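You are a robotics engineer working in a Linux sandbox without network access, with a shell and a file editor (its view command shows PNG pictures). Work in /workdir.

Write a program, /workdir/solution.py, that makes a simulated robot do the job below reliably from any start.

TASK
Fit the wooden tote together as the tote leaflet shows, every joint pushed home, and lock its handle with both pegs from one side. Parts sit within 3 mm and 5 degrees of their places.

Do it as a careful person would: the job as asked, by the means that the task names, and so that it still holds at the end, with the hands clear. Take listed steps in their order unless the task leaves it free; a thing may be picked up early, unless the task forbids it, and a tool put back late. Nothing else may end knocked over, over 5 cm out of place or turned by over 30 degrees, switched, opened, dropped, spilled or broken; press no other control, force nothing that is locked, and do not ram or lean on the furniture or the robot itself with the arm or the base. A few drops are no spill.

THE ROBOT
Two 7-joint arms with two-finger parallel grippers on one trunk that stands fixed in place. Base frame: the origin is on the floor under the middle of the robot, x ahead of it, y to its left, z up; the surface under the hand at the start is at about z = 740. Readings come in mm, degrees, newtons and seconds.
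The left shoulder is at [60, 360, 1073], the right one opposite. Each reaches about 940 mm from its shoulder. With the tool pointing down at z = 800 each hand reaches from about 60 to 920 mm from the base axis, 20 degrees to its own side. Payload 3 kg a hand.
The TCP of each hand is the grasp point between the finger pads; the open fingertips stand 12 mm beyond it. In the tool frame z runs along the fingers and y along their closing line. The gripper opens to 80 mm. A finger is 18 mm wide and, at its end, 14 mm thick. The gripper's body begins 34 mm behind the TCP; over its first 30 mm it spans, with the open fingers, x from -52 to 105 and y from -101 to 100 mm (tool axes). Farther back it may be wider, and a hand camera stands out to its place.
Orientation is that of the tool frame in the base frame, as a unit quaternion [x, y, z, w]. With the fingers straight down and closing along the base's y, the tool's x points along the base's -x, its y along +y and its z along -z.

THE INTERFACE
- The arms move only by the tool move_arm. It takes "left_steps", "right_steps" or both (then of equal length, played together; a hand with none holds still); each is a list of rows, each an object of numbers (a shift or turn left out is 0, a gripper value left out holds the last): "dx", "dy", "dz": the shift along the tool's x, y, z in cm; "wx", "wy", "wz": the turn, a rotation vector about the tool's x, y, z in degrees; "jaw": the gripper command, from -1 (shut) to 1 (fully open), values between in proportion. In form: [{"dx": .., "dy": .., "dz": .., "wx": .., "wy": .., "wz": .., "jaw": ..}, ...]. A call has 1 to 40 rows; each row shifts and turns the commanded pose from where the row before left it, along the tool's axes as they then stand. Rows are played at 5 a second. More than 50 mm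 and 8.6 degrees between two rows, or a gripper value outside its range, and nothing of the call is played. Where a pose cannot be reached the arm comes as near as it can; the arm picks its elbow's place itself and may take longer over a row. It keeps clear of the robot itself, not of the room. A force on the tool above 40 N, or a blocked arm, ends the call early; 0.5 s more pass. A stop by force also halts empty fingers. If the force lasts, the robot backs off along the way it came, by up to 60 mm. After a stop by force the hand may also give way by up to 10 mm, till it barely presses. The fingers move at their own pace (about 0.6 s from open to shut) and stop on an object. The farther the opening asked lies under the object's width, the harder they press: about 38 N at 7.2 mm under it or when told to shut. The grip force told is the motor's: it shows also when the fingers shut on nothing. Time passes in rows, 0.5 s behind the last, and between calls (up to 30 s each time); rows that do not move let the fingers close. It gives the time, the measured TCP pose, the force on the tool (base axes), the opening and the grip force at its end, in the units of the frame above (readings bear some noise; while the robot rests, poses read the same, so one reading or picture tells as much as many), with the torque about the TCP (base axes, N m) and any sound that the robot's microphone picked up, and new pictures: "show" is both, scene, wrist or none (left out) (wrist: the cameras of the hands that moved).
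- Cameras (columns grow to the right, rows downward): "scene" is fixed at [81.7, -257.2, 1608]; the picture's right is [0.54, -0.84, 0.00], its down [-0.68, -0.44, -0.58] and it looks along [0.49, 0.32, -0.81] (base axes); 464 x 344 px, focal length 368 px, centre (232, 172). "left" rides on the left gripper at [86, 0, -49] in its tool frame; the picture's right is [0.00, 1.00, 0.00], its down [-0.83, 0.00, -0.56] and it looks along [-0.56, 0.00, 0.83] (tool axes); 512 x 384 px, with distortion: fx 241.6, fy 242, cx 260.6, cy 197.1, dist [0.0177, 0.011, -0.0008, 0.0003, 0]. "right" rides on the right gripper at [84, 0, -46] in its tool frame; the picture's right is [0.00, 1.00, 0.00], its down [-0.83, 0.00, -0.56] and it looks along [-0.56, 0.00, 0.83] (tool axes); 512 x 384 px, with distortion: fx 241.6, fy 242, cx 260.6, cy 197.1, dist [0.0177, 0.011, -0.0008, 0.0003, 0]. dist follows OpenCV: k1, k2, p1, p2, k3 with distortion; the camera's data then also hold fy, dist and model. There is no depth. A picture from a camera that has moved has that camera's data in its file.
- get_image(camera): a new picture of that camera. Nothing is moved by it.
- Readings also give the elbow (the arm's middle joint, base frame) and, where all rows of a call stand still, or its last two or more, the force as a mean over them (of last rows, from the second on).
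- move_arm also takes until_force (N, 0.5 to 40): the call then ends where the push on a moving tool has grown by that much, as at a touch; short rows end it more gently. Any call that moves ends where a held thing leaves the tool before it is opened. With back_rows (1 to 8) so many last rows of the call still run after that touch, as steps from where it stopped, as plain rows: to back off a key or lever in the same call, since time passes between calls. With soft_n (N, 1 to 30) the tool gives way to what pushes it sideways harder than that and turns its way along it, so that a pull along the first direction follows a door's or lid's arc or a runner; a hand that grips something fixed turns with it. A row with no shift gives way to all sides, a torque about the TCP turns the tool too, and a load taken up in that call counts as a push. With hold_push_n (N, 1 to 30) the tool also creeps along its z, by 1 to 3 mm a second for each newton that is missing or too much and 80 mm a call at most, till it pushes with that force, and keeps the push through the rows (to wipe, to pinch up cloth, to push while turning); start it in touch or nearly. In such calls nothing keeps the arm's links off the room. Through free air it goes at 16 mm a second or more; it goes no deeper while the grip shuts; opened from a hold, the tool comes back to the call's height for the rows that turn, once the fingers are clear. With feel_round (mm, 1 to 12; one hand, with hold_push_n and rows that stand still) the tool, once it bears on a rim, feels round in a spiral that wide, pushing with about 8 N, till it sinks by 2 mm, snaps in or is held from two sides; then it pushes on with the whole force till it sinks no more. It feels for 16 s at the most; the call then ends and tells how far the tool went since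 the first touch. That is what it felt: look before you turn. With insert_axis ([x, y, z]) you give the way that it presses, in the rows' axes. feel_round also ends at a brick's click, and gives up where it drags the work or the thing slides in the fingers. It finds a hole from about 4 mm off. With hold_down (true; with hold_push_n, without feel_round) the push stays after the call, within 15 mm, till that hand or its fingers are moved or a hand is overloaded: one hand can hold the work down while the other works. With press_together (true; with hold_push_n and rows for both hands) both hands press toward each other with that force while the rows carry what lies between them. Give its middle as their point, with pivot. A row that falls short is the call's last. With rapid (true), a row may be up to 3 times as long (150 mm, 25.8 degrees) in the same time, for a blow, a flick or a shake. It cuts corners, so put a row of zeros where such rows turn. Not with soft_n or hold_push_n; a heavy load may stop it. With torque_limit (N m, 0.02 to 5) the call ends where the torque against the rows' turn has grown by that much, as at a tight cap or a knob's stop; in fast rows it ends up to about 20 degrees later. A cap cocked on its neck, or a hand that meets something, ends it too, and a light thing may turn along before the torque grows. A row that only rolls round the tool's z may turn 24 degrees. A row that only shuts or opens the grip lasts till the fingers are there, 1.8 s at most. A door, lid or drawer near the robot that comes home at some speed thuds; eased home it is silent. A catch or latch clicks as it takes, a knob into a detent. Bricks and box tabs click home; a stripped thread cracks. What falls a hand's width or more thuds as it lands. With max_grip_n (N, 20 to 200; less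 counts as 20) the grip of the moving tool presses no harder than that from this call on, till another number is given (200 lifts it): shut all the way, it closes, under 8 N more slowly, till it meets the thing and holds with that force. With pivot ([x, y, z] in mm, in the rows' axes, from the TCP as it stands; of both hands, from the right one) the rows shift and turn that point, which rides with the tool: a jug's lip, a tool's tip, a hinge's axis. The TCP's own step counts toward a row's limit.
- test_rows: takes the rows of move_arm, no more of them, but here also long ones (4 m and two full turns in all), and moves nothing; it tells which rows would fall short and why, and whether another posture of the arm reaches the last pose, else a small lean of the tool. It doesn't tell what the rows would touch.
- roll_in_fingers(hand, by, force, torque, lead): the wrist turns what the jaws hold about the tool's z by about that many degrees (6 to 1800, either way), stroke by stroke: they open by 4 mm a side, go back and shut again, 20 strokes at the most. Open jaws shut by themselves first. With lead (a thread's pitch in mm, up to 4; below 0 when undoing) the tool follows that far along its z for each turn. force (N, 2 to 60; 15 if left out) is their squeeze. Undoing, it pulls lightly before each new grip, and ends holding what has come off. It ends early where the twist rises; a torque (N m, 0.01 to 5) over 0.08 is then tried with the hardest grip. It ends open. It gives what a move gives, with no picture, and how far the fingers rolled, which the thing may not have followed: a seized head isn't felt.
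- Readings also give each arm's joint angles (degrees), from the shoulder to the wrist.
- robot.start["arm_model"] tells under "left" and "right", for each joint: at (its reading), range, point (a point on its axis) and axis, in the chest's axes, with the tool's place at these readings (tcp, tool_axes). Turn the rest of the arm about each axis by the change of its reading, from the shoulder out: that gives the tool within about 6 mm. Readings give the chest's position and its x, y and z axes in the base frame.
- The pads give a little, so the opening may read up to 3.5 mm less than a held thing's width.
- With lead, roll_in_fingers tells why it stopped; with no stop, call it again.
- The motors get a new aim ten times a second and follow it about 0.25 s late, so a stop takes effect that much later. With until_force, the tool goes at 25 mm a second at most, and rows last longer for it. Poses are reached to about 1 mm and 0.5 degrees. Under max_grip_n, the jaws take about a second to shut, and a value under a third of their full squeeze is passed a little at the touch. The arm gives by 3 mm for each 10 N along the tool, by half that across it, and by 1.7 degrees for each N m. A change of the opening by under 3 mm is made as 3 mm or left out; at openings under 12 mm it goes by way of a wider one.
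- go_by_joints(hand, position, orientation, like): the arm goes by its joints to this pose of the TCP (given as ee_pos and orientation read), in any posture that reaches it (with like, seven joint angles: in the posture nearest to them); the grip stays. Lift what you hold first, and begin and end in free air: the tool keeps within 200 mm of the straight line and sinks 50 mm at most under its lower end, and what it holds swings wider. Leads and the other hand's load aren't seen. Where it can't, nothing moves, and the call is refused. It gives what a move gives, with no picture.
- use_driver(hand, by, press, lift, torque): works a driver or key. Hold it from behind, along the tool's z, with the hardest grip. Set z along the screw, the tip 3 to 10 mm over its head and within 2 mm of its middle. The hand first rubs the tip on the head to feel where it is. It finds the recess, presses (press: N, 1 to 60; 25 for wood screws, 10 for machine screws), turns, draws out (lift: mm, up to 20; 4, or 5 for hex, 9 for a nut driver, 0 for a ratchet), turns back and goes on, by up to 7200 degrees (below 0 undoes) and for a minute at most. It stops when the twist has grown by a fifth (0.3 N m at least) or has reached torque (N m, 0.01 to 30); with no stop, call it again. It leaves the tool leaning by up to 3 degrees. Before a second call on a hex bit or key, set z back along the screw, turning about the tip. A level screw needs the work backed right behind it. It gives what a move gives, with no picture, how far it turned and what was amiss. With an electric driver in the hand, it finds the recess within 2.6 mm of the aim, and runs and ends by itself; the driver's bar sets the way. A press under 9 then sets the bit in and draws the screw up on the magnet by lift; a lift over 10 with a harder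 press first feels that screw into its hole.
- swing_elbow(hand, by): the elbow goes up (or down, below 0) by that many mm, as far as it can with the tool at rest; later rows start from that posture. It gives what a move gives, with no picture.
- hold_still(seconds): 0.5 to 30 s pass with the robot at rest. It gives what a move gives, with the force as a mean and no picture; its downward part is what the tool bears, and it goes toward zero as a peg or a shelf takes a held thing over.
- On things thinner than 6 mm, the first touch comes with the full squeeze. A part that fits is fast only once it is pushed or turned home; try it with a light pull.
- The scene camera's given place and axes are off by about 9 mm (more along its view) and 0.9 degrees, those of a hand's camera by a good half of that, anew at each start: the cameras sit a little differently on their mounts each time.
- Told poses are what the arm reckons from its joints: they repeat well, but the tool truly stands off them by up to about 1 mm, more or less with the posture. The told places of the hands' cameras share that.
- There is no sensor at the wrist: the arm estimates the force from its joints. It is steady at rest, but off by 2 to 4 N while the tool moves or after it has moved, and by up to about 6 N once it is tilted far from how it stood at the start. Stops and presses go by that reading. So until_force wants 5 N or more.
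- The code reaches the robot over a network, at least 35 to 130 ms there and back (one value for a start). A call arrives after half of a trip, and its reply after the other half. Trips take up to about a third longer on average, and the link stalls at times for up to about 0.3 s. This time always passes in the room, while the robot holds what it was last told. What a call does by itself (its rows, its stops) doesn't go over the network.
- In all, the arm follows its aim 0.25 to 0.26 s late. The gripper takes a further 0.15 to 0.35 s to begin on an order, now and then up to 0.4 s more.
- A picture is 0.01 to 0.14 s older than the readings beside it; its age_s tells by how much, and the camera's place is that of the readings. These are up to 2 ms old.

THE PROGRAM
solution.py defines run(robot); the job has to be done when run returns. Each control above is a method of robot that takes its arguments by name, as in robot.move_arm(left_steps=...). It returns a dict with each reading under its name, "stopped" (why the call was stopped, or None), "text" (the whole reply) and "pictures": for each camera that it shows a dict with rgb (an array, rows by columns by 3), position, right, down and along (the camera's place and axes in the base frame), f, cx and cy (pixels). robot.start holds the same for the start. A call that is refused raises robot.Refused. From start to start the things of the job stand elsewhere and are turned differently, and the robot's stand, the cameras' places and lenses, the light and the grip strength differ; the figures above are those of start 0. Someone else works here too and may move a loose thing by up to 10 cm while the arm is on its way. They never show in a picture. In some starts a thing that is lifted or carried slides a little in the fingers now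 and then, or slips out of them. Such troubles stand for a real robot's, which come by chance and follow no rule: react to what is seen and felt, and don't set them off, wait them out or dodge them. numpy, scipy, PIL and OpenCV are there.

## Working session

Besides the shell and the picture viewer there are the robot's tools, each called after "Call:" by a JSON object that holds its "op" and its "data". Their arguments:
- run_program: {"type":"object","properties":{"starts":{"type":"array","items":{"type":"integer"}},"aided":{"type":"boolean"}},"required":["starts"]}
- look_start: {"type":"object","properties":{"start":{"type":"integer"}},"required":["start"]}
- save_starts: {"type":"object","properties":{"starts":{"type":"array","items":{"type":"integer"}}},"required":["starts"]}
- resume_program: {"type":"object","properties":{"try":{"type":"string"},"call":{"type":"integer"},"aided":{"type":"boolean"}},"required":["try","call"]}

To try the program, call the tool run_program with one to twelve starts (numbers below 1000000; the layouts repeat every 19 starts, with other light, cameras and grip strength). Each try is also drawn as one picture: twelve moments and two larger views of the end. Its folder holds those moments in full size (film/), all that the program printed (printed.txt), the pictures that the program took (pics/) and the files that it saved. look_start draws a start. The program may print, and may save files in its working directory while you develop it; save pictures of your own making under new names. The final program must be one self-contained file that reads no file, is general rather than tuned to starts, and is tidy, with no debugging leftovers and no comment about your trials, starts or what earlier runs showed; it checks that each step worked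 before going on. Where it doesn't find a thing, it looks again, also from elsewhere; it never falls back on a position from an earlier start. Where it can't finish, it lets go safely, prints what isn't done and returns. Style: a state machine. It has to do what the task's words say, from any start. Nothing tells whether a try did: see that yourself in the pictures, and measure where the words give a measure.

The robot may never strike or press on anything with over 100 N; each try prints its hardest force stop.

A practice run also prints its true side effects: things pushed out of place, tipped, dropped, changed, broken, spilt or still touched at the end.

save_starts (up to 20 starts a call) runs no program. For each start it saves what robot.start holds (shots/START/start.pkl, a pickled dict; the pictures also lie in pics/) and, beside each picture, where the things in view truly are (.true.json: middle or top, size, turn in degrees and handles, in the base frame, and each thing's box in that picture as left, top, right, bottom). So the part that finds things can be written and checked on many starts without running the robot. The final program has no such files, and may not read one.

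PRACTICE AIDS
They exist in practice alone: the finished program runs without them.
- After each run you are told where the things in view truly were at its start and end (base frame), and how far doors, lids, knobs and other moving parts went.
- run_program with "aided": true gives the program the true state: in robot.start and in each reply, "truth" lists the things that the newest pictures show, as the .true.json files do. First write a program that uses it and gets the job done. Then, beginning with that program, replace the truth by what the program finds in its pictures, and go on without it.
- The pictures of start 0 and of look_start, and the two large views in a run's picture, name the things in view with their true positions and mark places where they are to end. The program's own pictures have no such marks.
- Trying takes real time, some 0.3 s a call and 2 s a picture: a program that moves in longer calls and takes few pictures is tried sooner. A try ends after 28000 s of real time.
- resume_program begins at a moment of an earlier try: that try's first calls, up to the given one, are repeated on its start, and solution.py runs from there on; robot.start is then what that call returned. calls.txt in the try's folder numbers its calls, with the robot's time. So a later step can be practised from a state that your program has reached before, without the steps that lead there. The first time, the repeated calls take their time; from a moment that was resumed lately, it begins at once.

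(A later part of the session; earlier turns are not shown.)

```bash
cd /workdir; wc -l src/* dev/log.py dev/main.py dev/build.py; cat dev/log.py; cat dev/main.py; cat dev/build.py
```

```text
   84 src/00_head.py
  146 src/10_shapes.py
  222 src/20_fit.py
   97 src/25_spot.py
  174 src/30_arm.py
  301 src/40_plan.py
  615 src/50_job.py
   76 dev/log.py
    8 dev/main.py
   11 dev/build.py
 1734 total
# ---- dev instrumentation
import pickle as _pk, time as _tm, traceback as _tb, base64 as _b64
_LOG=open('log.txt','w'); _VIEWS=[]; _T0=_tm.time(); _N=[0]; _TRUE={}; _SNAP={}; BIAS={}; _NOW=[0]
np.set_printoptions(precision=2,suppress=True,linewidth=220)
def log(*a): print(*a,file=_LOG,flush=True)
def show(T): return f"{T[:3,3].round(2)} yaw {heading(T):.2f} tilt {np.degrees(T[2,:2]).round(2)}"
def told(b): return f"m {b.match:.2f}/{b.count} {(untwist(inv(b.first)@b.frame)*[1,1,1,57,57,57]).round(1)}"
_NAMES={'peg':'locking peg','long stand':'long board stand','short stand':'short board stand','peg rest':'peg rest'}
def check(t):
    P=t.pose if t.holder is None else t.holder.pose@t.pose
    c=apply(P,t.shape.bounds.mean(0)); L=[np.array(x['centre']) for x in _TRUE.get('now',[]) if x['name']==_NAMES.get(t.kind,'tote '+t.kind)]
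    return 'true-est '+str(min((p-c for p in L),key=np.linalg.norm).round(1)) if L else ''
def true_peg(J):
    if J.part.kind!='peg': return ''
    S=J.home(); g=lambda n:sorted((apply(inv(S),np.array(x['centre'],float)) for x in _TRUE.get('now',[]) if x['name']==n),key=lambda p:abs(p[1]))
    P,E=g('locking peg'),g('tote end')
    return f'TRUE short {E[0][0]-6-P[0][0]:.0f} end {(E[0]-(30,0,-61)).round(1)}' if P and E else ''
_view0=Arm.view
def _view(self,reply):
    v=_view0(self,reply)
    v.id=len(_VIEWS); p=dict(reply['pictures'][self.hand]); p['rgb']=cv2.imencode('.png',p['rgb'])[1]
    tr=reply.get('truth'); _TRUE['now']=tr if isinstance(tr,list) else sum((x if isinstance(x,list) else x.get('things',[]) for x in tr.values()),[]) if tr else []
    _VIEWS.append(dict(hand=self.hand,picture=p,tool=v.tool,gap=self.gap,told=self.told_mount,mount=getattr(self,'mount',self.told_mount).copy(),joints=self.joints,truth=_TRUE['now'],t=reply.get('time_s'),
        things=[(t.kind,t.place(v)) for t in _JOB[0].room.things] if _JOB else []))
    return v
Arm.view=_view; _JOB=[]
def dump(): _pk.dump(_VIEWS,open('views.pkl','wb')); _pk.dump(_SNAP,open('snap.pkl','wb'))
_read0=Arm.read
def _read(self,reply):
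    _read0(self,reply); _NOW[0]=reply['time_s']; self.squeeze=reply[self.hand+'_gripper_force']; self.torque=np.array(reply[self.hand+'_ft_torque'])
    t=reply.get('text','')
    for l in t.split('\n'):
        if 'click' in l or 'thud' in l or 'sound' in l: log('    SOUND',l[:200])
    if reply.get('stopped'): log('    STOP',self.hand,reply['stopped'][:150])
Arm.read=_read
def _enc(x,memo):
    if isinstance(x,(list,tuple,set)): return type(x)(_enc(y,memo) for y in x) if type(x) in (list,tuple) else [_enc(y,memo) for y in x]
    if isinstance(x,dict): return {k:_enc(v,memo) for k,v in x.items()}
    if isinstance(x,View): return None
    if type(x).__name__ in globals() and hasattr(x,'__dict__') and type(x).__module__==Job.__module__:
        if id(x) not in memo:
            memo[id(x)]=None; memo[id(x)]=(type(x).__name__,{k:_enc(v,memo) for k,v in vars(x).items() if k not in ('robot','shape')})
        return f'@{id(x)}'
    return x
def snapshot(J,state):
    _JOB[:]=[J]
    log(f'== {state.__name__} t={_NOW[0]} real={_tm.time()-_T0:.0f}')
    memo={}; root=_enc(J,memo); _SNAP[_NOW[0]]=dict(state=state.__name__,memo=_pk.dumps(memo),root=root)
def _blank(robot): return object.__new__(Job)
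def restore(robot,blob):
    S=_pk.loads(_b64.b64decode(blob))
    if 'memo' not in S: return restore_old(robot,S)
    memo=_pk.loads(S['memo']); O={f'@{i}':_blank(robot) if c=='Job' else object.__new__(globals()[c]) for i,(c,_) in memo.items()}
    def dec(x):
        if isinstance(x,str): return O.get(x,x)
        if type(x) in (list,tuple): return type(x)(dec(y) for y in x)
        return {k:dec(v) for k,v in x.items()} if isinstance(x,dict) else x
    for i,(c,d) in memo.items():
        o=O[f'@{i}']; vars(o).update(dec(d))
        if c=='Thing': o.shape=SHAPES[o.kind]
        if c=='Arm': o.robot=robot; aim=o.aim; o.read(robot.start); o.aim=aim
    J=O[S['root']]; _JOB[:]=[J]
    return J,getattr(J,S['state'])
def restore_old(robot,S):
    J=_blank(robot); J.arms=[]
    for h,d in zip(HANDS,S['arms']):
        a=Arm.__new__(Arm); a.robot,a.hand,a.side=robot,h,1 if h=='left' else -1; a.read(robot.start); vars(a).update(d)
        a.chain=Chain.__new__(Chain); vars(a.chain).update(d['chain']); J.arms.append(a)
    A=J.arms; Job.__init__(J,robot,A) if Job.__init__.__code__.co_argcount>2 else None
    J.room=Room(*S['wall']); T=J.room.things=[Thing(k,p,None if h is None else A[h]) for k,p,h in S['things']]
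    g=lambda i: None if i is None else T[i]
    for a in A: a.load=g(a.load)
    J.tote=[T[i] for i in S['tote']]; J.part=g(S['part']); J.seat=S['seat']; J.short=S.get('short',0); J.origin=S.get('origin'); J.arm=None if S['arm'] is None else A[S['arm']]; J.grip=None
    if S['grip']: J.grip=Grip.__new__(Grip); vars(J.grip).update(S['grip'])
    _JOB[:]=[J]
    return J,getattr(J,S['state'])
def run(robot):
    try:
        if robot.start['time_s']>1: J,st=restore(robot,BLOBS[min(BLOBS,key=lambda t:abs(t-robot.start['time_s']))])
        else: J=Job(robot); st=J.survey
        if 'experiment' in globals(): experiment(J,st)
        else: J.run(st)
    except Exception: log(_tb.format_exc())
    log('END',_NOW[0]); dump()
"""build.py [extra.py] [run:time ...]"""
import sys,glob,pickle,base64,os
os.chdir('/workdir'); a=sys.argv[1:]
s=''.join(open(f).read() for f in sorted(glob.glob('src/*.py')))+open('dev/log.py').read()
if a and a[0].endswith('.py'): s+=open(a.pop(0)).read()
blobs={}
for x in a:
    run,t=x.split(':')
    S=pickle.load(open(f'runs/{run}/snap.pkl','rb')); t=min(S,key=lambda u:abs(u-float(t))); blobs[t]=base64.b64encode(pickle.dumps(S[t])).decode()
    print(run,S[t]['state'],t,'call',min((l.split() for l in open(f'runs/{run}/calls.txt')),key=lambda l:abs(float(l[1])-t))[0])
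open('solution.py','w').write(s+f'BLOBS={blobs!r}\n'+open('dev/main.py').read()); compile(open('solution.py').read(),'s','exec')
```

```bash
cd /workdir; cat src/00_head* src/10_shapes*
```

```text
"""Fit the wooden tote together: ends, sides, dividers, lid, handle and two locking pegs.

Lengths are in mm.  Poses are 4 x 4 matrices.  Parts are found by fitting their drawings to the
edges in the hand cameras' pictures; grasps are planned against those drawings.
"""
import copy
import functools
import itertools

import cv2
import numpy as np
from scipy import fft, ndimage
from scipy.spatial import cKDTree
from scipy.spatial.transform import Rotation

HANDS = ("left", "right")
TABLE = 740.0
X, Y, Z = np.eye(3)


# ---------------------------------------------------------------- poses

def shift(x=0.0, y=0.0, z=0.0):
    pose = np.eye(4)
    pose[:3, 3] = x, y, z
    return pose


def spin(vector):
    """Rotation matrix of a rotation vector in radians."""
    return cv2.Rodrigues(np.asarray(vector, float))[0]


def turn(axis, degrees):
    pose = np.eye(4)
    pose[:3, :3] = spin(axis * np.radians(degrees))
    return pose


def twist(step):
    """Pose of a small step: three shifts and a rotation vector in radians."""
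    pose = shift(*step[:3])
    pose[:3, :3] = spin(step[3:])
    return pose


def untwist(pose):
    return np.r_[pose[:3, 3], Rotation.from_matrix(pose[:3, :3]).as_rotvec()]


inv = np.linalg.inv


def apply(pose, points):
    return points @ pose[:3, :3].T + pose[:3, 3]


def unit(vectors):
    return vectors / np.maximum(np.linalg.norm(vectors, axis=-1, keepdims=True), 1e-9)


def apart(a, b):
    """Distance in mm and angle in degrees between two poses."""
    step = untwist(inv(a) @ b)
    return np.linalg.norm(step[:3]), np.degrees(np.linalg.norm(step[3:]))


def heading(pose):
    return np.degrees(np.arctan2(pose[1, 0], pose[0, 0]))


def slant(pose):
    """How many degrees a pose's z leans from upright."""
    return np.degrees(np.arccos(pose[2, 2].clip(-1, 1)))


def footing(pose):
    """The level frame on the table under a pose."""
    return shift(*pose[:2, 3], TABLE) @ turn(Z, heading(pose))


DOWN = turn(Y, 180)     # fingers down, closing along y, the camera looking along +x


# ---------------------------------------------------------------- drawings of the things

def block(x0, x1, y0, y1, z0, z1):
    return np.array([[x0, y0, z0], [x1, y1, z1]], float)


def both(x0, x1, y0, y1, z0, z1):
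    """A block and its mirror image in x."""
    return [block(x0, x1, y0, y1, z0, z1), block(-x1, -x0, y0, y1, z0, z1)]


def block_edges(blocks, pitch):
    """Points along the edges of a union of blocks, with their directions."""
    cuts = [np.unique(blocks[:, :, k]) for k in range(3)]
    cells = np.stack(np.meshgrid(*[(c[1:] + c[:-1]) / 2 for c in cuts], indexing="ij"), -1)
    inside = (cells[..., None, :] > blocks[:, 0]) & (cells[..., None, :] < blocks[:, 1])
    solid = np.pad(inside.all(-1).any(-1), 1).astype(int)
    points, ways = [], []
    for k in range(3):
        a, b = (k + 1) % 3, (k + 2) % 3
        grid = solid.transpose(a, b, k)
        corner = (grid[1:, 1:] + grid[:-1, 1:] + grid[1:, :-1] + grid[:-1, :-1]) % 2
        for i, j in zip(*np.nonzero(corner.any(-1))):
            ends = cuts[k][np.nonzero(np.diff(corner[i, j]))[0]]
            for start, stop in ends.reshape(-1, 2):
                count = max(2, round((stop - start) / pitch))
                run = np.zeros((count, 3))
                run[:, a], run[:, b] = cuts[a][i], cuts[b][j]
                run[:, k] = start + (stop - start) * (np.arange(count) + 1) / (count + 1)
                points.append(run)
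                ways.append(np.tile(np.eye(3)[k], (count, 1)))
    return points, ways


def ring(centre, axis, radius, count=20):
    """Points round a circle about one of the axes, with their directions."""
    a, b = np.eye(3)[(axis + 1) % 3], np.eye(3)[(axis + 2) % 3]
    angle = np.arange(count)[:, None] * 2 * np.pi / count
    return centre + radius * (np.cos(angle) * a + np.sin(angle) * b), np.cos(angle) * b - np.sin(angle) * a


class Shape:
    """A solid made of blocks and round rods (axis, a point on it, length from there, radius).

    rims are circles to be seen on it; fills are blocks that show no edges of their own.
    """

    def __init__(self, paint, blocks=(), rods=(), rims=(), fills=(), pitch=4.0):
        self.paint, self.rods = paint, [(axis, np.array(foot, float), length, radius) for axis, foot, length, radius in rods]
        points, ways = block_edges(np.array(blocks), pitch) if len(blocks) else ([], [])
        for rim in rims:
            circle, directions = ring(*rim)
            points.append(circle)
            ways.append(directions)
        self.points, self.ways = np.vstack(points), np.vstack(ways)
        self.blocks = np.array([*blocks, *fills]).reshape(-1, 2, 3)
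        hulls = []
        for axis, foot, length, radius in self.rods:
            hulls.append(np.array([foot - radius, foot + radius]))
            hulls[-1][:, axis] = foot[axis], foot[axis] + length
        self.hull = np.array([*self.blocks, *hulls])
        self.bounds = np.array([self.hull[:, 0].min(0), self.hull[:, 1].max(0)])
        self.radius = np.linalg.norm(np.abs(self.bounds).max(0))

    def grid(self):
        """Points some 8 mm apart through the box round the solid."""
        lines = [np.linspace(low, high, int((high - low) / 8) + 2) for low, high in self.bounds.T]
        return np.stack(np.meshgrid(*lines), -1).reshape(-1, 3)

    def edges(self, eye):
        """Edge points and directions, with the outlines of the rods as seen from eye."""
        points, ways = [self.points], [self.ways]
        for axis, foot, length, radius in self.rods:
            along = np.eye(3)[axis]
            out = (eye - foot) * (1 - along)
            near = min(radius / max(np.linalg.norm(out), 1e-6), 1.0)
            line = foot + along * np.arange(2, length - 1, min(radius / 1.5, 2.5))[:, None]
            for side in (-1, 1):
                points.append(line + radius * (near * unit(out) + side * np.sqrt(1 - near ** 2) * np.cross(along, unit(out))))
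                ways.append(np.tile(along, (len(line), 1)))
        return np.vstack(points), np.vstack(ways)

    def hides(self, eye, points, slack=0.35):
        """Which of the points lie behind or inside this solid, seen from eye."""
        rays = points - eye
        rays[np.abs(rays) < 1e-6] = 1e-6
        hidden = crosses(self.bounds[None] + np.array([[slack], [-slack]]), eye, rays)
        which = np.nonzero(hidden)[0]
        rays = rays[which]
        hit = np.zeros(len(rays), bool)
        if len(self.blocks):
            hit |= crosses(self.blocks + np.array([[slack], [-slack]]), eye, rays)
        for axis, foot, length, radius in self.rods:
            rest, start = [k for k in range(3) if k != axis], eye - foot
            span = np.sort((np.array([slack, length - slack]) - start[axis]) / rays[:, [axis]], 1).clip(0, 1)
            nearest = (-(rays[:, rest] @ start[rest]) / (rays[:, rest] ** 2).sum(1)).clip(span[:, 0], span[:, 1])
            close = np.linalg.norm(start[rest] + nearest[:, None] * rays[:, rest], axis=1) < radius - slack
            hit |= close & (span[:, 1] > span[:, 0])
        hidden[which] = hit
        return hidden

    def distance(self, points):
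        """Distance of each point from the solid; below zero inside it."""
        out = np.maximum(self.hull[:, 0] - points[:, None], points[:, None] - self.hull[:, 1])
        return (np.linalg.norm(out.clip(0), axis=2) + out.max(2).clip(None, 0)).min(1)


def crosses(blocks, eye, rays):
    """Which of the stretches from eye to eye + ray pass through one of the blocks."""
    a, b = (blocks[:, 0] - eye) / rays[:, None], (blocks[:, 1] - eye) / rays[:, None]
    return (np.minimum(a, b).max(2).clip(0) < np.maximum(a, b).min(2).clip(None, 1)).any(1)


def rack(length, width, slots):
    """A board stand: two slotted rails along y, joined at their ends."""
    cuts = [-length, *[at + side * gap for at, gap in slots for side in (-1, 1)], length]
    teeth = [b for y0, y1 in zip(cuts[::2], cuts[1::2]) for b in both(width - 12, width, y0, y1, 0, 36)]
    ties = [block(-width, width, -length, 12 - length, 0, 20), block(-width, width, length - 12, length, 0, 20)]
    return Shape("blue", teeth + ties + both(width - 12, width, -length, length, 0, 20))


SHAPES = {
    "floor": Shape("pine", [block(-90.6, 90.6, -70, 70, -18, 0), *both(109.4, 130, -70, 70, -18, 0),
                    block(-130, 130, 25.4, 70, -18, 0), block(-130, 130, -70, -25.4, -18, 0)]),
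    "end": Shape("pine", [block(-25, 25, -9, 9, -17, 28), block(-70, 70, -9, 9, 0, 28), block(-43.6, 43.6, -9, 9, 0, 56),
                  block(-30, 30, -9, 9, 0, 105), *both(56.4, 70, -9, 9, 0, 56), *both(9.4, 30, -9, 9, 0, 135)],
                 rims=[((x, 0, 120), 0, 4.6) for x in (-30, -9.4, 9.4, 30)]),
    "side": Shape("red", [block(-90.6, 90.6, -6, 6, 0, 28), block(-31.6, 31.6, -6, 6, 0, 56), *both(44.4, 90.6, -6, 6, 0, 56),
                   *both(44.4, 130, -6, 6, 28, 56), *both(109.4, 130, -6, 6, 0, 56)]),
    "divider": Shape("brown", [block(-70, 70, -6, 6, 28, 56), block(-43.6, 43.6, -6, 6, 0, 56), *both(56.4, 70, -6, 6, 0, 56)]),
    "lid": Shape("pine", [block(-44, 44, -56, 56, 0, 7), block(-31, 31, -43, 43, -6, 7)], rods=[(2, (0, 0, 7), 8, 7), (2, (0, 0, 15), 12, 10)],
                 rims=[((0, 0, z), 2, radius) for z, radius in ((7, 7), (15, 10), (27, 10))]),
    "handle": Shape("orange", both(90, 130, -9, 9, -15, 15), [(0, (-86, y, z), 172, 4) for y in (-9, 9) for z in (-11, 11)],
                    rims=[*[((x, y, 0), 1, 4.6) for x in (-100, 100) for y in (-9, 9)],
                          *[((x, y, z), 2, 4) for x in (-86, 86) for y in (-9, 9) for z in (-11, 11)]],
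                    fills=[block(-100, 100, -9.4, 9.4, -15.4, 15.4), block(-86, 86, -13, 13, -11.5, 11.5)]),
    "peg": Shape("brown", rods=[(0, (-16, 0, 0), 16, 9), (0, (0, 0, 0), 61, 4)],
                 rims=[((x, 0, 0), 0, radius) for x, radius in ((-15.7, 8.7), (-0.3, 8.7), (0, 4), (63, 2.8))]),
    "long stand": rack(101, 40, [(-77, 6.5), (-27, 6.5), (25, 9.5), (77, 9.5)]),
    "short stand": rack(50, 72, [(-26, 6.5), (26, 6.5)]),
    "peg rest": Shape("blue", [block(-25, 25, -40, 40, 0, 16), block(-25, 25, -20.5, 20.5, 0, 21),
                       block(-25, 25, 29.5, 40, 0, 21), block(-25, 25, -40, -29.5, 0, 21)]),
}
```

```bash
cd /workdir; cat src/20_fit* src/25_spot*
```

```text
# ---------------------------------------------------------------- pictures and fitting

def finger_blocks(gap):
    """The two fingers in the tool frame."""
    parts = [(-9, 9, 0, 14, -8, 12), (-10, 10, 6, 22, -20, -4), (-11, 11, 0, 27, -36, -20)]
    return [block(x0, x1, *sorted((side * (gap / 2 + y0), side * (gap / 2 + y1))), z0, z1)
            for side in (-1, 1) for x0, x1, y0, y1, z0, z1 in parts]


PAINTS = {      # log red/green, log blue/green and log green, each less that of the table
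    "table": [(0, 0, 0), (0.05, -0.1, -0.6)],
    "blue": [(-0.18, 0.32, -0.4), (-0.08, 0.18, -1.0)],
    "red": [(0.75, -0.07, -0.8)],
    "orange": [(0.37, -0.27, -0.1), (0.42, -0.3, -0.5)],
    "pine": [(0.19, -0.12, 0.2), (0.22, -0.2, -0.15)],
    "brown": [(0.33, -0.08, -0.7), (0.3, -0.12, -1.2)],
    "white": [(0.07, 0.1, 0.3)],
}


class View:
    """A picture of a hand camera, with the tool's pose and opening at that moment."""

    def __init__(self, arm, picture, tool, gap):
        self.arm, self.tool, self.rgb = arm, tool, picture["rgb"]
        self.focal = np.array([picture["f"], picture.get("fy", picture["f"])])
        self.centre = np.array([picture["cx"], picture["cy"]]) - 0.5
        self.lens = np.array(picture.get("dist", np.zeros(5)), float)
        self.size, self.load = np.array(self.rgb.shape[1::-1]), arm.load
        self.fingers = np.array(finger_blocks(gap)) + np.array([[-1.5], [1.5]])

    def tones(self):
        return cv2.GaussianBlur(16 * np.sqrt(self.rgb.astype(np.float32) + 4), (0, 0), 0.6)

    def paints(self):
        """For each pixel, the number of the nearest of PAINTS."""
        tint = np.log(cv2.blur(self.rgb, (2, 2)).astype(np.float32) + 4)
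        tint = np.dstack([tint[..., 0] - tint[..., 1], tint[..., 2] - tint[..., 1], tint[..., 1]])
        table = tint[(np.abs(tint[..., 0] + 0.14) < 0.16) & (tint[..., 1] < -0.02) & (tint[..., 2] > 4.2)]
        tint -= np.median(table, 0) if len(table) > 5000 else (-0.06, -0.12, 5.0)
        weights = np.float32([1, 1, 0.04])
        return np.argmin([np.min([(tint - np.float32(shade)) ** 2 @ weights for shade in shades], 0) for shades in PAINTS.values()], 0).astype(np.int8)

    @property
    def camera(self):
        return self.tool @ self.arm.mount

    def pixels(self, local):
        """Pixels of points in the camera's frame."""
        depth = np.maximum(local[:, 2], 1e-3)
        x, y = (local[:, 0] / depth).clip(-2, 2), (local[:, 1] / depth).clip(-2, 2)
        k1, k2, p1, p2, k3 = self.lens
        r2 = x * x + y * y
        gain = 1 + r2 * (k1 + r2 * (k2 + r2 * k3))
        bent = np.stack([x * gain + 2 * p1 * x * y + p2 * (r2 + 2 * x * x), y * gain + p1 * (r2 + 2 * y * y) + 2 * p2 * x * y], 1)
        return bent * self.focal + self.centre

    def project(self, points):
        """Pixels of points in the base frame, and which of them the picture holds clear of the fingers."""
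        local = apply(inv(self.camera), points)
        pixels = self.pixels(local)
        shown = (local[:, 2] > 15) & (pixels > 3).all(1) & (pixels < self.size - 4).all(1)
        low = np.nonzero(shown & (pixels[:, 1] > 0.65 * self.size[1]))[0]
        eye = self.arm.mount[:3, 3]
        shown[low] = ~crosses(self.fingers, eye, apply(inv(self.tool), points[low]) - eye + 1e-6)
        return pixels, shown


class Thing:
    """Something in the room.  Its pose is given in the base frame, or in the tool frame while an arm holds it."""

    def __init__(self, kind, pose, holder=None):
        self.kind, self.shape, self.pose, self.holder = kind, SHAPES[kind], pose, holder

    def place(self, view):
        if self.holder is None:
            return self.pose
        return (view.tool if view.arm is self.holder else self.holder.pose) @ self.pose


def visible_edges(view, thing, others):
    """Edge points of a thing that the view shows, and their directions, in the thing's frame."""
    pose, eye = thing.place(view), view.camera[:3, 3]
    points, ways = thing.shape.edges(apply(inv(pose), eye))
    world = apply(pose, points)
    shown = view.project(world)[1] & (world[:, 2] > TABLE - 4)
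    for other in others:
        back, which = inv(other.place(view)), np.nonzero(shown)[0]
        slack = 0.35 if other is thing else -3 if other.holder and not thing.holder else 0.9
        shown[which] = ~other.shape.hides(apply(back, eye), apply(back, world[which]), slack)
    return points[shown], ways[shown]


def find_edges(tones, pixels, normals, reach):
    """Offset along each normal to the likeliest edge within reach pixels, and that edge's contrast."""
    steps = np.arange(-reach - 1, reach + 1.01, 0.5)
    across = normals[:, ::-1] * (-1, 1)
    profile = 0
    for aside in (-1.5, 0, 1.5):
        at = (pixels[:, None] + steps[:, None] * normals[:, None] + aside * across[:, None]).astype(np.float32)
        profile = profile + cv2.remap(tones, at[..., 0], at[..., 1], cv2.INTER_LINEAR, borderMode=cv2.BORDER_REPLICATE) / 3
    slope = np.linalg.norm(profile[:, 2:] - profile[:, :-2], axis=2)
    peaks = (slope[:, 1:-1] >= slope[:, 2:]) & (slope[:, 1:-1] > slope[:, :-2])
    merit = np.sqrt(slope[:, 1:-1]) * peaks * np.exp(-(steps[2:-2] / reach) ** 2)
    best, rows = merit.argmax(1) + 1, np.arange(len(pixels))
    before, peak, after = slope[rows, best - 1], slope[rows, best], slope[rows, best + 1]
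    fine = (0.5 * (before - after) / np.minimum(before - 2 * peak + after, -1e-6)).clip(-1, 1)
    return steps[best + 1] + 0.5 * fine, peak * (merit.max(1) > 0)


class Body:
    """Things that move as one in a fit.  play is how far they may stray in their frame (mm, then degrees)."""

    def __init__(self, things, play, frame=None):
        self.things = things
        self.frame = things[0].pose if frame is None else frame
        self.first = self.frame
        self.seats = [inv(self.frame) @ thing.pose for thing in things]
        self.play = np.r_[play[:3], np.radians(play[3:])]
        self.match = self.count = 0
        self.doubt = self.play

    def put(self, frame):
        self.frame = frame
        for thing, seat in zip(self.things, self.seats):
            thing.pose = frame @ seat


COARSE = (12, 9, 7, 5, 4, 3, 2.5, 2, 2)
WIDE = (16, 14, *COARSE)
FINE = (5, 4, 3, 2.5, 2, 2)
MOUNT_PLAY = np.r_[6, 6, 12, np.radians([1, 1, 1])]


def fit(views, bodies, others=(), reaches=FINE, arms=()):
    """Move the bodies, and the cameras of the given arms on their mounts, till drawn and seen edges agree.

    Each body gets match (the share of its edge points that found their edge), count and doubt.
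    """
    solids = {*others, *[thing for body in bodies for thing in body.things]}
    size = 6 * (len(bodies) + len(arms))
    shown = {}
    for round_, reach in enumerate(reaches):
        normal, pull = np.zeros((size, size)), np.zeros(size)
        for b, body in enumerate(bodies):
            found = total = 0
            for (v, view), (t, thing) in itertools.product(enumerate(views), enumerate(body.things)):
                if round_ % 3 == 0:
                    shown[b, v, t] = visible_edges(view, thing, solids)
                points, ways = shown[b, v, t]
                if not len(points):
                    continue
                seen = inv(view.camera) @ thing.place(view)
                local = apply(seen, points)
                pixels = view.pixels(local)
                along = view.pixels(apply(seen, points + ways)) - pixels
                normals = unit(along)[:, ::-1] * (-1, 1)
                offset, contrast = find_edges(view.tones, pixels, normals, reach)
                long = np.linalg.norm(along, axis=1) * local[:, 2] > 0.25 * view.focal[0]
                weight = long * ((contrast - 2.5) / 6).clip(0, 1) / (1 + (offset / (0.22 * reach)) ** 2)
                found += (long * ((contrast - 2) / 2).clip(0, 1) * (np.abs(offset) < 1)).sum()
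                total += long.sum()
                slope = normals * view.focal / local[:, 2:]
                slope = np.c_[slope, -(slope * local[:, :2]).sum(1) / local[:, 2]]
                own = slope @ (seen @ inv(body.seats[t]))[:3, :3]
                jacobian = np.zeros((len(points), size))
                jacobian[:, 6 * b:6 * b + 6] = np.c_[own, np.cross(apply(body.seats[t], points), own)]
                if view.arm in arms:
                    k = 6 * (len(bodies) + arms.index(view.arm))
                    jacobian[:, k:k + 6] = -np.c_[slope, np.cross(local, slope)]
                normal += jacobian.T @ (jacobian * weight[:, None])
                pull += jacobian.T @ (weight * offset)
            body.match, body.count = found / max(total, 1), total
        strays = [(untwist(inv(body.first) @ body.frame), body.play) for body in bodies]
        strays += [(untwist(inv(arm.told_mount) @ arm.mount), MOUNT_PLAY) for arm in arms]
        stray, play = np.hstack([s for s, _ in strays]), np.hstack([p for _, p in strays]) + 1e-6
        spread = np.linalg.inv(normal + np.diag(play ** -2))
        step = (spread @ (pull - stray / play ** 2)).reshape(-1, 6)
        for body, move, doubt in zip(bodies, step, np.sqrt(np.diag(spread)).reshape(-1, 6)):
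            body.put(body.frame @ twist(move))
            body.doubt = doubt
        for arm, move in zip(arms, step[len(bodies):]):
            arm.mount = arm.mount @ twist(move)


def edginess(view, body, frames, others):
    """For each of these frames of the body, how well its drawn edges lie on edges of its own paint."""
    total, count = np.zeros(len(frames)), 10
    for thing, seat in zip(body.things, body.seats):
        points, ways = visible_edges(view, thing, {*others, *body.things})
        if len(points):
            poses = inv(view.camera) @ thing.place(view) @ inv(thing.pose) @ np.array(frames) @ seat
            first, second = [view.pixels((np.c_[at, np.ones(len(at))] @ poses[:, :3].transpose(0, 2, 1)).reshape(-1, 3)) for at in (points, points + ways)]
            normals = 2 * unit(second - first)[:, ::-1] * (-1, 1)
            layers = np.dstack([view.tones, np.float32(view.paints == list(PAINTS).index(thing.shape.paint))])
            one, two = [cv2.remap(layers, np.float32(at).reshape(len(frames), -1, 2), None, cv2.INTER_LINEAR, borderMode=cv2.BORDER_REPLICATE)
                        for at in (first - normals, first + normals)]
            total += (np.tanh(np.linalg.norm(one - two, axis=2) / 20) * (0.3 + np.maximum(one, two)[..., 3])).sum(1)
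            count += len(points)
    return total / count


def best_fit(views, body, frames, others, tries=3, reaches=COARSE):
    """Fit the body from the likeliest few of these frames, and leave it where it fitted best."""
    best, origin = None, body.frame
    if len(frames) > tries:
        frames = [frames[k] for k in np.argsort(-sum(edginess(view, body, frames, others) for view in views))[:tries]]
    for frame in frames:
        body.first = frame
        body.put(frame)
        fit(views, [body], others, reaches)
        merit = body.match * body.count / (body.count + 10)
        if best is None or merit > best[0]:
            best = merit, body.frame, body.match, body.count
    _, frame, body.match, body.count = best
    body.put(frame)
    body.first = origin
    return body


# ---------------------------------------------------------------- searching the pictures

CELL = 4.0
WORKTOP = (280, 1000, -460, 860)        # the searched area: x from, to, y from, to


class Plan:
    """What some views show on level grids over an area of the table."""

    def __init__(self, views, area=WORKTOP):
        self.views, self.levels = views, {}
        self.xs, self.ys = np.arange(area[0], area[1], CELL), np.arange(area[2], area[3], CELL)

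    def shares(self, paint, height):
        """For each cell at that height: the weight of the views that show the paint there, and of all that show the cell."""
        if height not in self.levels:
            cells = np.stack(np.meshgrid(self.xs, self.ys, height, indexing="ij"), -1).reshape(-1, 3)
            shares = np.zeros((len(PAINTS), len(cells)), np.float32)
            for view in self.views:
                pixels, shown = view.project(cells)
                if view.load:
                    back = inv(view.load.place(view))
                    shown &= ~view.load.shape.hides(apply(back, view.camera[:3, 3]), apply(back, cells), -2)
                columns, rows = np.rint(pixels[shown]).astype(int).T
                shares[view.paints[rows, columns], shown] += unit(view.camera[:3, 3] - cells[shown])[:, 2] ** 4
            self.levels[height] = shares.reshape(-1, len(self.xs), len(self.ys))
        return self.levels[height][list(PAINTS).index(paint)], self.levels[height].sum(0)

    def spot(self, things, count=3):
        """Likely places of things that stand together: (score, shift and turn on the table), best first.

        The things are given as they would rest about the origin.  A place scores where the views show
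        the paint of each top face on that face, and at least one view shows another paint beside it.
        """
        boxes = [(np.sort(apply(thing.pose, box), 0), "brown" if thing.kind == "lid" and k > 1 else thing.shape.paint)
                 for thing in things for k, box in enumerate(thing.shape.hull)]
        half = int(max(np.linalg.norm(np.abs(box[:, :2]).max(0)) for box, _ in boxes) / CELL) + 5
        steps = CELL * np.arange(-half, half + 1)
        cells = np.stack(np.meshgrid(steps, steps, indexing="ij"), -1)
        terms, covered, weight = [], np.zeros(cells.shape[:2], bool), 0
        for top, paint in sorted({(round(box[1, 2]), paint) for box, paint in boxes}, reverse=True):
            away = np.min([np.maximum(box[0, :2] - cells, cells - box[1, :2]).max(2) for box, own in boxes
                           if own == paint and round(box[1, 2]) >= top], 0)
            inside, outside = (away <= 0) & ~covered, (away > 4) & (away < 16) & ~covered
            covered |= inside
            if inside.sum() > 15:
                painted, seen = self.shares(paint, top - 2)
                worth = np.float32(inside.sum() ** 0.25)
                terms.append((painted / (seen + 0.03), inside * worth / np.float32(inside.sum())))
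                terms.append((-((painted + 0.02) / (seen + 0.04)) ** 3, outside * worth / np.float32(outside.sum())))
                weight += worth
        size = [cv2.getOptimalDFTSize(len(axis) + half) for axis in (self.xs, self.ys)]
        spectra = [fft.rfft2(evidence, size) for evidence, _ in terms]
        best, best_turn = np.full((len(self.xs), len(self.ys)), -1.0), 0
        for degrees in range(0, 360, 6):
            warp = cv2.getRotationMatrix2D((half, half), degrees + 180, 1)
            total = sum(spectrum * fft.rfft2(cv2.warpAffine(pattern, warp, pattern.shape), size) for spectrum, (_, pattern) in zip(spectra, terms))
            score = fft.irfft2(total, size)[half:half + len(self.xs), half:half + len(self.ys)] / weight
            best_turn, best = np.where(score > best, degrees, best_turn), np.maximum(score, best)
        places = []
        for _ in range(count):
            i, j = np.unravel_index(best.argmax(), best.shape)
            places.append((best[i, j], shift(self.xs[i], self.ys[j]) @ turn(Z, best_turn[i, j])))
            best[max(i - 5, 0):i + 6, max(j - 5, 0):j + 6] = -1
        return places

    def bare(self):
        """The middles of the cells where the bare table is seen."""
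        cells = np.stack(np.meshgrid(self.xs, self.ys, indexing="ij"), -1)
        return cells[ndimage.binary_opening(self.shares("table", TABLE)[0] > 0)]

    def wall(self):
        """How far to the left the table top is seen to reach."""
        table = self.shares("table", TABLE)[0] > 0
        return self.ys[np.nonzero(table.sum(0) > 20)[0].max(initial=0)]

    def leaflet(self):
        """How far ahead the foot of the leaflets stands."""
        painted, seen = self.shares("white", TABLE)
        white = ndimage.binary_opening(painted > 0.7 * seen, np.ones((3, 8))) & (self.xs[:, None] > 650)
        return self.xs[np.nonzero(white.sum(1) > 25)[0].min(initial=len(self.xs) - 1)] - CELL


def kit():
    """The things as they are laid out, in groups that stand together about the origin."""
    board = TABLE + 20
    return [
        [Thing("floor", shift(z=TABLE + 18))],
        [Thing("long stand", shift(z=TABLE)), *[Thing("divider", shift(0, y, board)) for y in (-77, -27)],
         *[Thing("end", shift(0, y, board)) for y in (25, 77)]],
        [Thing("short stand", shift(z=TABLE)), *[Thing("side", shift(0, y, board)) for y in (-26, 26)]],
        [Thing("peg rest", shift(z=TABLE)), *[Thing("peg", shift(-27, y, board)) for y in (-24.5, 24.5)]],
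        [Thing("lid", shift(z=TABLE + 6))],
        [Thing("handle", shift(z=TABLE + 15))],
    ]
```

```bash
cd /workdir; cat src/30_arm*
```

```text
# ---------------------------------------------------------------- the arms

GIRTH = 55
HAND_BALLS = np.array([(0, -55, -65), (0, 55, -65), (65, 0, -70), (0, 0, -65), (0, 0, -130), (0, 0, -190), (0, 0, -245)], float)


class Trouble(Exception):
    """A step did not go as planned."""


class Chain:
    """Kinematics of one arm."""

    def __init__(self, start, hand):
        model, axes, chest = start["arm_model"][hand], np.array(start["chest axes"]).T, np.array(start["chest position"])
        self.zero, self.limits = np.array(model["at"]), np.array(model["range"])
        self.points, self.axes = np.array(model["point"]) @ axes.T + chest, unit(np.array(model["axis"]) @ axes.T)
        self.tool = shift(*(axes @ model["tcp"] + chest))
        self.tool[:3, :3] = Rotation.from_matrix(axes @ np.array(model["tool_axes"]).T).as_matrix()

    def forward(self, joints):
        """The tool's pose, and a point and the axis of each joint."""
        frame, points, axes = np.eye(4), np.empty((7, 3)), np.empty((7, 3))
        for k, angle in enumerate(np.radians(joints - self.zero)):
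            points[k], axes[k] = apply(frame, self.points[k]), frame[:3, :3] @ self.axes[k]
            link = np.eye(4)
            link[:3, :3] = spin(self.axes[k] * angle)
            link[:3, 3] = self.points[k] - link[:3, :3] @ self.points[k]
            frame = frame @ link
        return frame @ self.tool, points, axes

    def solve(self, pose, joints, swivel):
        """Joint angles near the given ones that reach the pose with the third joint at swivel, or None."""
        for _ in range(30):
            tool, points, axes = self.forward(joints)
            miss = np.r_[pose[:3, 3] - tool[:3, 3], 300 * cv2.Rodrigues(pose[:3, :3] @ tool[:3, :3].T)[0].ravel(),
                         100 * np.radians(swivel - joints[2])]
            if np.linalg.norm(miss) < 0.5:
                return joints
            jacobian = np.vstack([np.cross(axes, tool[:3, 3] - points).T, 300 * axes.T, 100 * np.eye(7)[2]])
            step = np.degrees(np.linalg.solve(jacobian.T @ jacobian + 100 * np.eye(7), jacobian.T @ miss))
            moved = (joints + step * min(1, 30 / np.abs(step).max())).clip(self.limits[:, 0] + 2, self.limits[:, 1] - 2)
            if np.abs(moved - joints).max() < 0.02:
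                break
            joints = moved
        return None

    def postures(self, pose, swivel):
        """Elbow-up postures that reach the pose."""
        way = pose[:3, 3] - 210 * pose[:3, 2] - self.points[0]
        bearing = np.degrees(np.arctan2(way[1], way[0]))
        roll = heading(pose @ inv(DOWN)) - bearing
        for last in (roll - 360, roll, roll + 360):
            last *= self.axes[6, 2]
            if self.limits[6, 0] - 45 < last < self.limits[6, 1] + 45:
                guess = np.array([(bearing * self.axes[0, 2]) - 0.7 * swivel, 15, swivel, 110, 0, 55, last])
                joints = self.solve(pose, guess.clip(*self.limits.T), swivel)
                if joints is not None:
                    yield joints

    def skeleton(self, joints):
        """Centres of balls of radius GIRTH that cover the forearm, the wrist and the hand."""
        tool, points, axes = self.forward(joints)
        forearm = np.linspace(points[3], points[4], 9)
        return np.vstack([forearm, forearm[4:] + 70 * axes[5], forearm[4:] - 70 * axes[5], apply(tool, HAND_BALLS)])

    def strain(self, joints):
        """How awkward a posture is: near the joints' limits, stretched out or with the elbow swung aside."""
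        room = np.minimum(joints - self.limits[:, 0], self.limits[:, 1] - joints)
        return (((20 - room).clip(0) / 8) ** 2).sum() + (max(0, 62 - joints[3]) / 10) ** 2 + (joints[2] / 40) ** 2 + (joints[4] / 90) ** 2


def camera_pose(picture):
    pose = shift(*picture["position"])
    pose[:3, :3] = Rotation.from_matrix(np.array([picture[k] for k in ("right", "down", "along")]).T).as_matrix()
    return pose


class Arm:
    """One arm with its hand and camera.  pose is where the tool is, aim where it is told to be."""

    def __init__(self, robot, hand):
        self.robot, self.hand = robot, hand
        self.side = 1 if hand == "left" else -1
        self.chain = Chain(robot.start, hand)
        self.read(robot.start)
        self.aim = self.pose
        self.mount = self.told_mount = inv(self.pose) @ camera_pose(robot.start["pictures"][hand])
        self.load = self.grip = None

    def read(self, reply):
        self.pose = shift(*reply[self.hand + "_ee_pos"])
        self.pose[:3, :3] = Rotation.from_quat(reply[self.hand + "_orientation"]).as_matrix()
        self.joints = np.array(reply[self.hand + "_joint angles"], float)
        self.gap = reply[self.hand + "_finger_gap"]
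        self.force = np.array(reply[self.hand + "_force"], float)
        self.stopped = reply["stopped"]
        if self.stopped:
            self.aim = self.pose

    def view(self, reply):
        """The reply's picture.  The camera's axes are told more finely than the tool's, so they refine the pose."""
        picture = reply["pictures"][self.hand]
        self.pose = self.pose.copy()
        self.pose[:3, :3] = camera_pose(picture)[:3, :3] @ self.told_mount[:3, :3].T
        return View(self, picture, self.pose, self.gap)

    def play(self, rows, **options):
        reply = self.robot.move_arm(**{self.hand + "_steps": rows}, **options)
        self.read(reply)
        return reply

    def look(self):
        return self.view(self.play([{}, {}], show="wrist"))

    def rows(self, target, step):
        """Rows along the straight line from the aim to the target."""
        way, angle = target[:3, 3] - self.aim[:3, 3], np.degrees(untwist(inv(self.aim) @ target)[3:])
        count = max(1, int(np.ceil(max(np.linalg.norm(way) / step, np.linalg.norm(angle) / min(6, step)))))
        rows, axes = [], self.aim[:3, :3]
        for _ in range(count):
            values = np.r_[axes.T @ way / 10, angle] / count
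            rows.append(dict(zip(("dx", "dy", "dz", "wx", "wy", "wz"), map(float, values))))
            axes = axes @ spin(np.radians(angle) / count)
        return rows

    def path(self, targets, step=25.0, rest=0, **options):
        """Move in straight lines through the targets, step mm a row.  True if nothing stopped it."""
        rows = []
        for target in targets:
            rows += self.rows(target, step)
            self.aim = target
        rows += [{}] * rest
        for first in range(0, len(rows), 40):
            self.play(rows[first:first + 40], **options)
            if self.stopped:
                return False
        return True

    def line(self, target, step=25.0, **options):
        return self.path([target], step, **options)

    def rest(self):
        """Stand still for a moment and give the force on the tool."""
        stopped = self.stopped
        self.play([{}, {}])
        self.stopped = stopped
        return self.force

    def settle(self, target):
        """Move to a near target with a last row that is large enough to be followed closely."""
        return self.path([shift(z=2) @ target @ turn(Z, 1.3)], 10) and self.line(target)

    def swing(self, target, joints):
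        """Move by the joints into the given posture.  True if the arm got there."""
        try:
            self.read(self.robot.go_by_joints(hand=self.hand, position=target[:3, 3].tolist(), like=joints.tolist(),
                                              orientation=Rotation.from_matrix(target[:3, :3]).as_quat().tolist()))
        except self.robot.Refused as why:
            log("    REFUSED", why, self.joints, joints, show(self.pose), show(target))
            return False
        self.aim = self.pose
        return not self.stopped

    def jaws(self, gap, **options):
        self.play([{"jaw": float(np.clip(gap / 40 - 1, -1, 1))}, {}, {}, {}], **options)


def gaze(arm, target, distance, bearing, slope):
    """Tool pose whose camera looks at the target along that bearing, slope degrees below the horizon."""
    camera = shift(*target) @ turn(Z, bearing) @ turn(Y, slope + 90) @ turn(Z, 90) @ shift(z=-distance)
    return camera @ inv(arm.mount)
```

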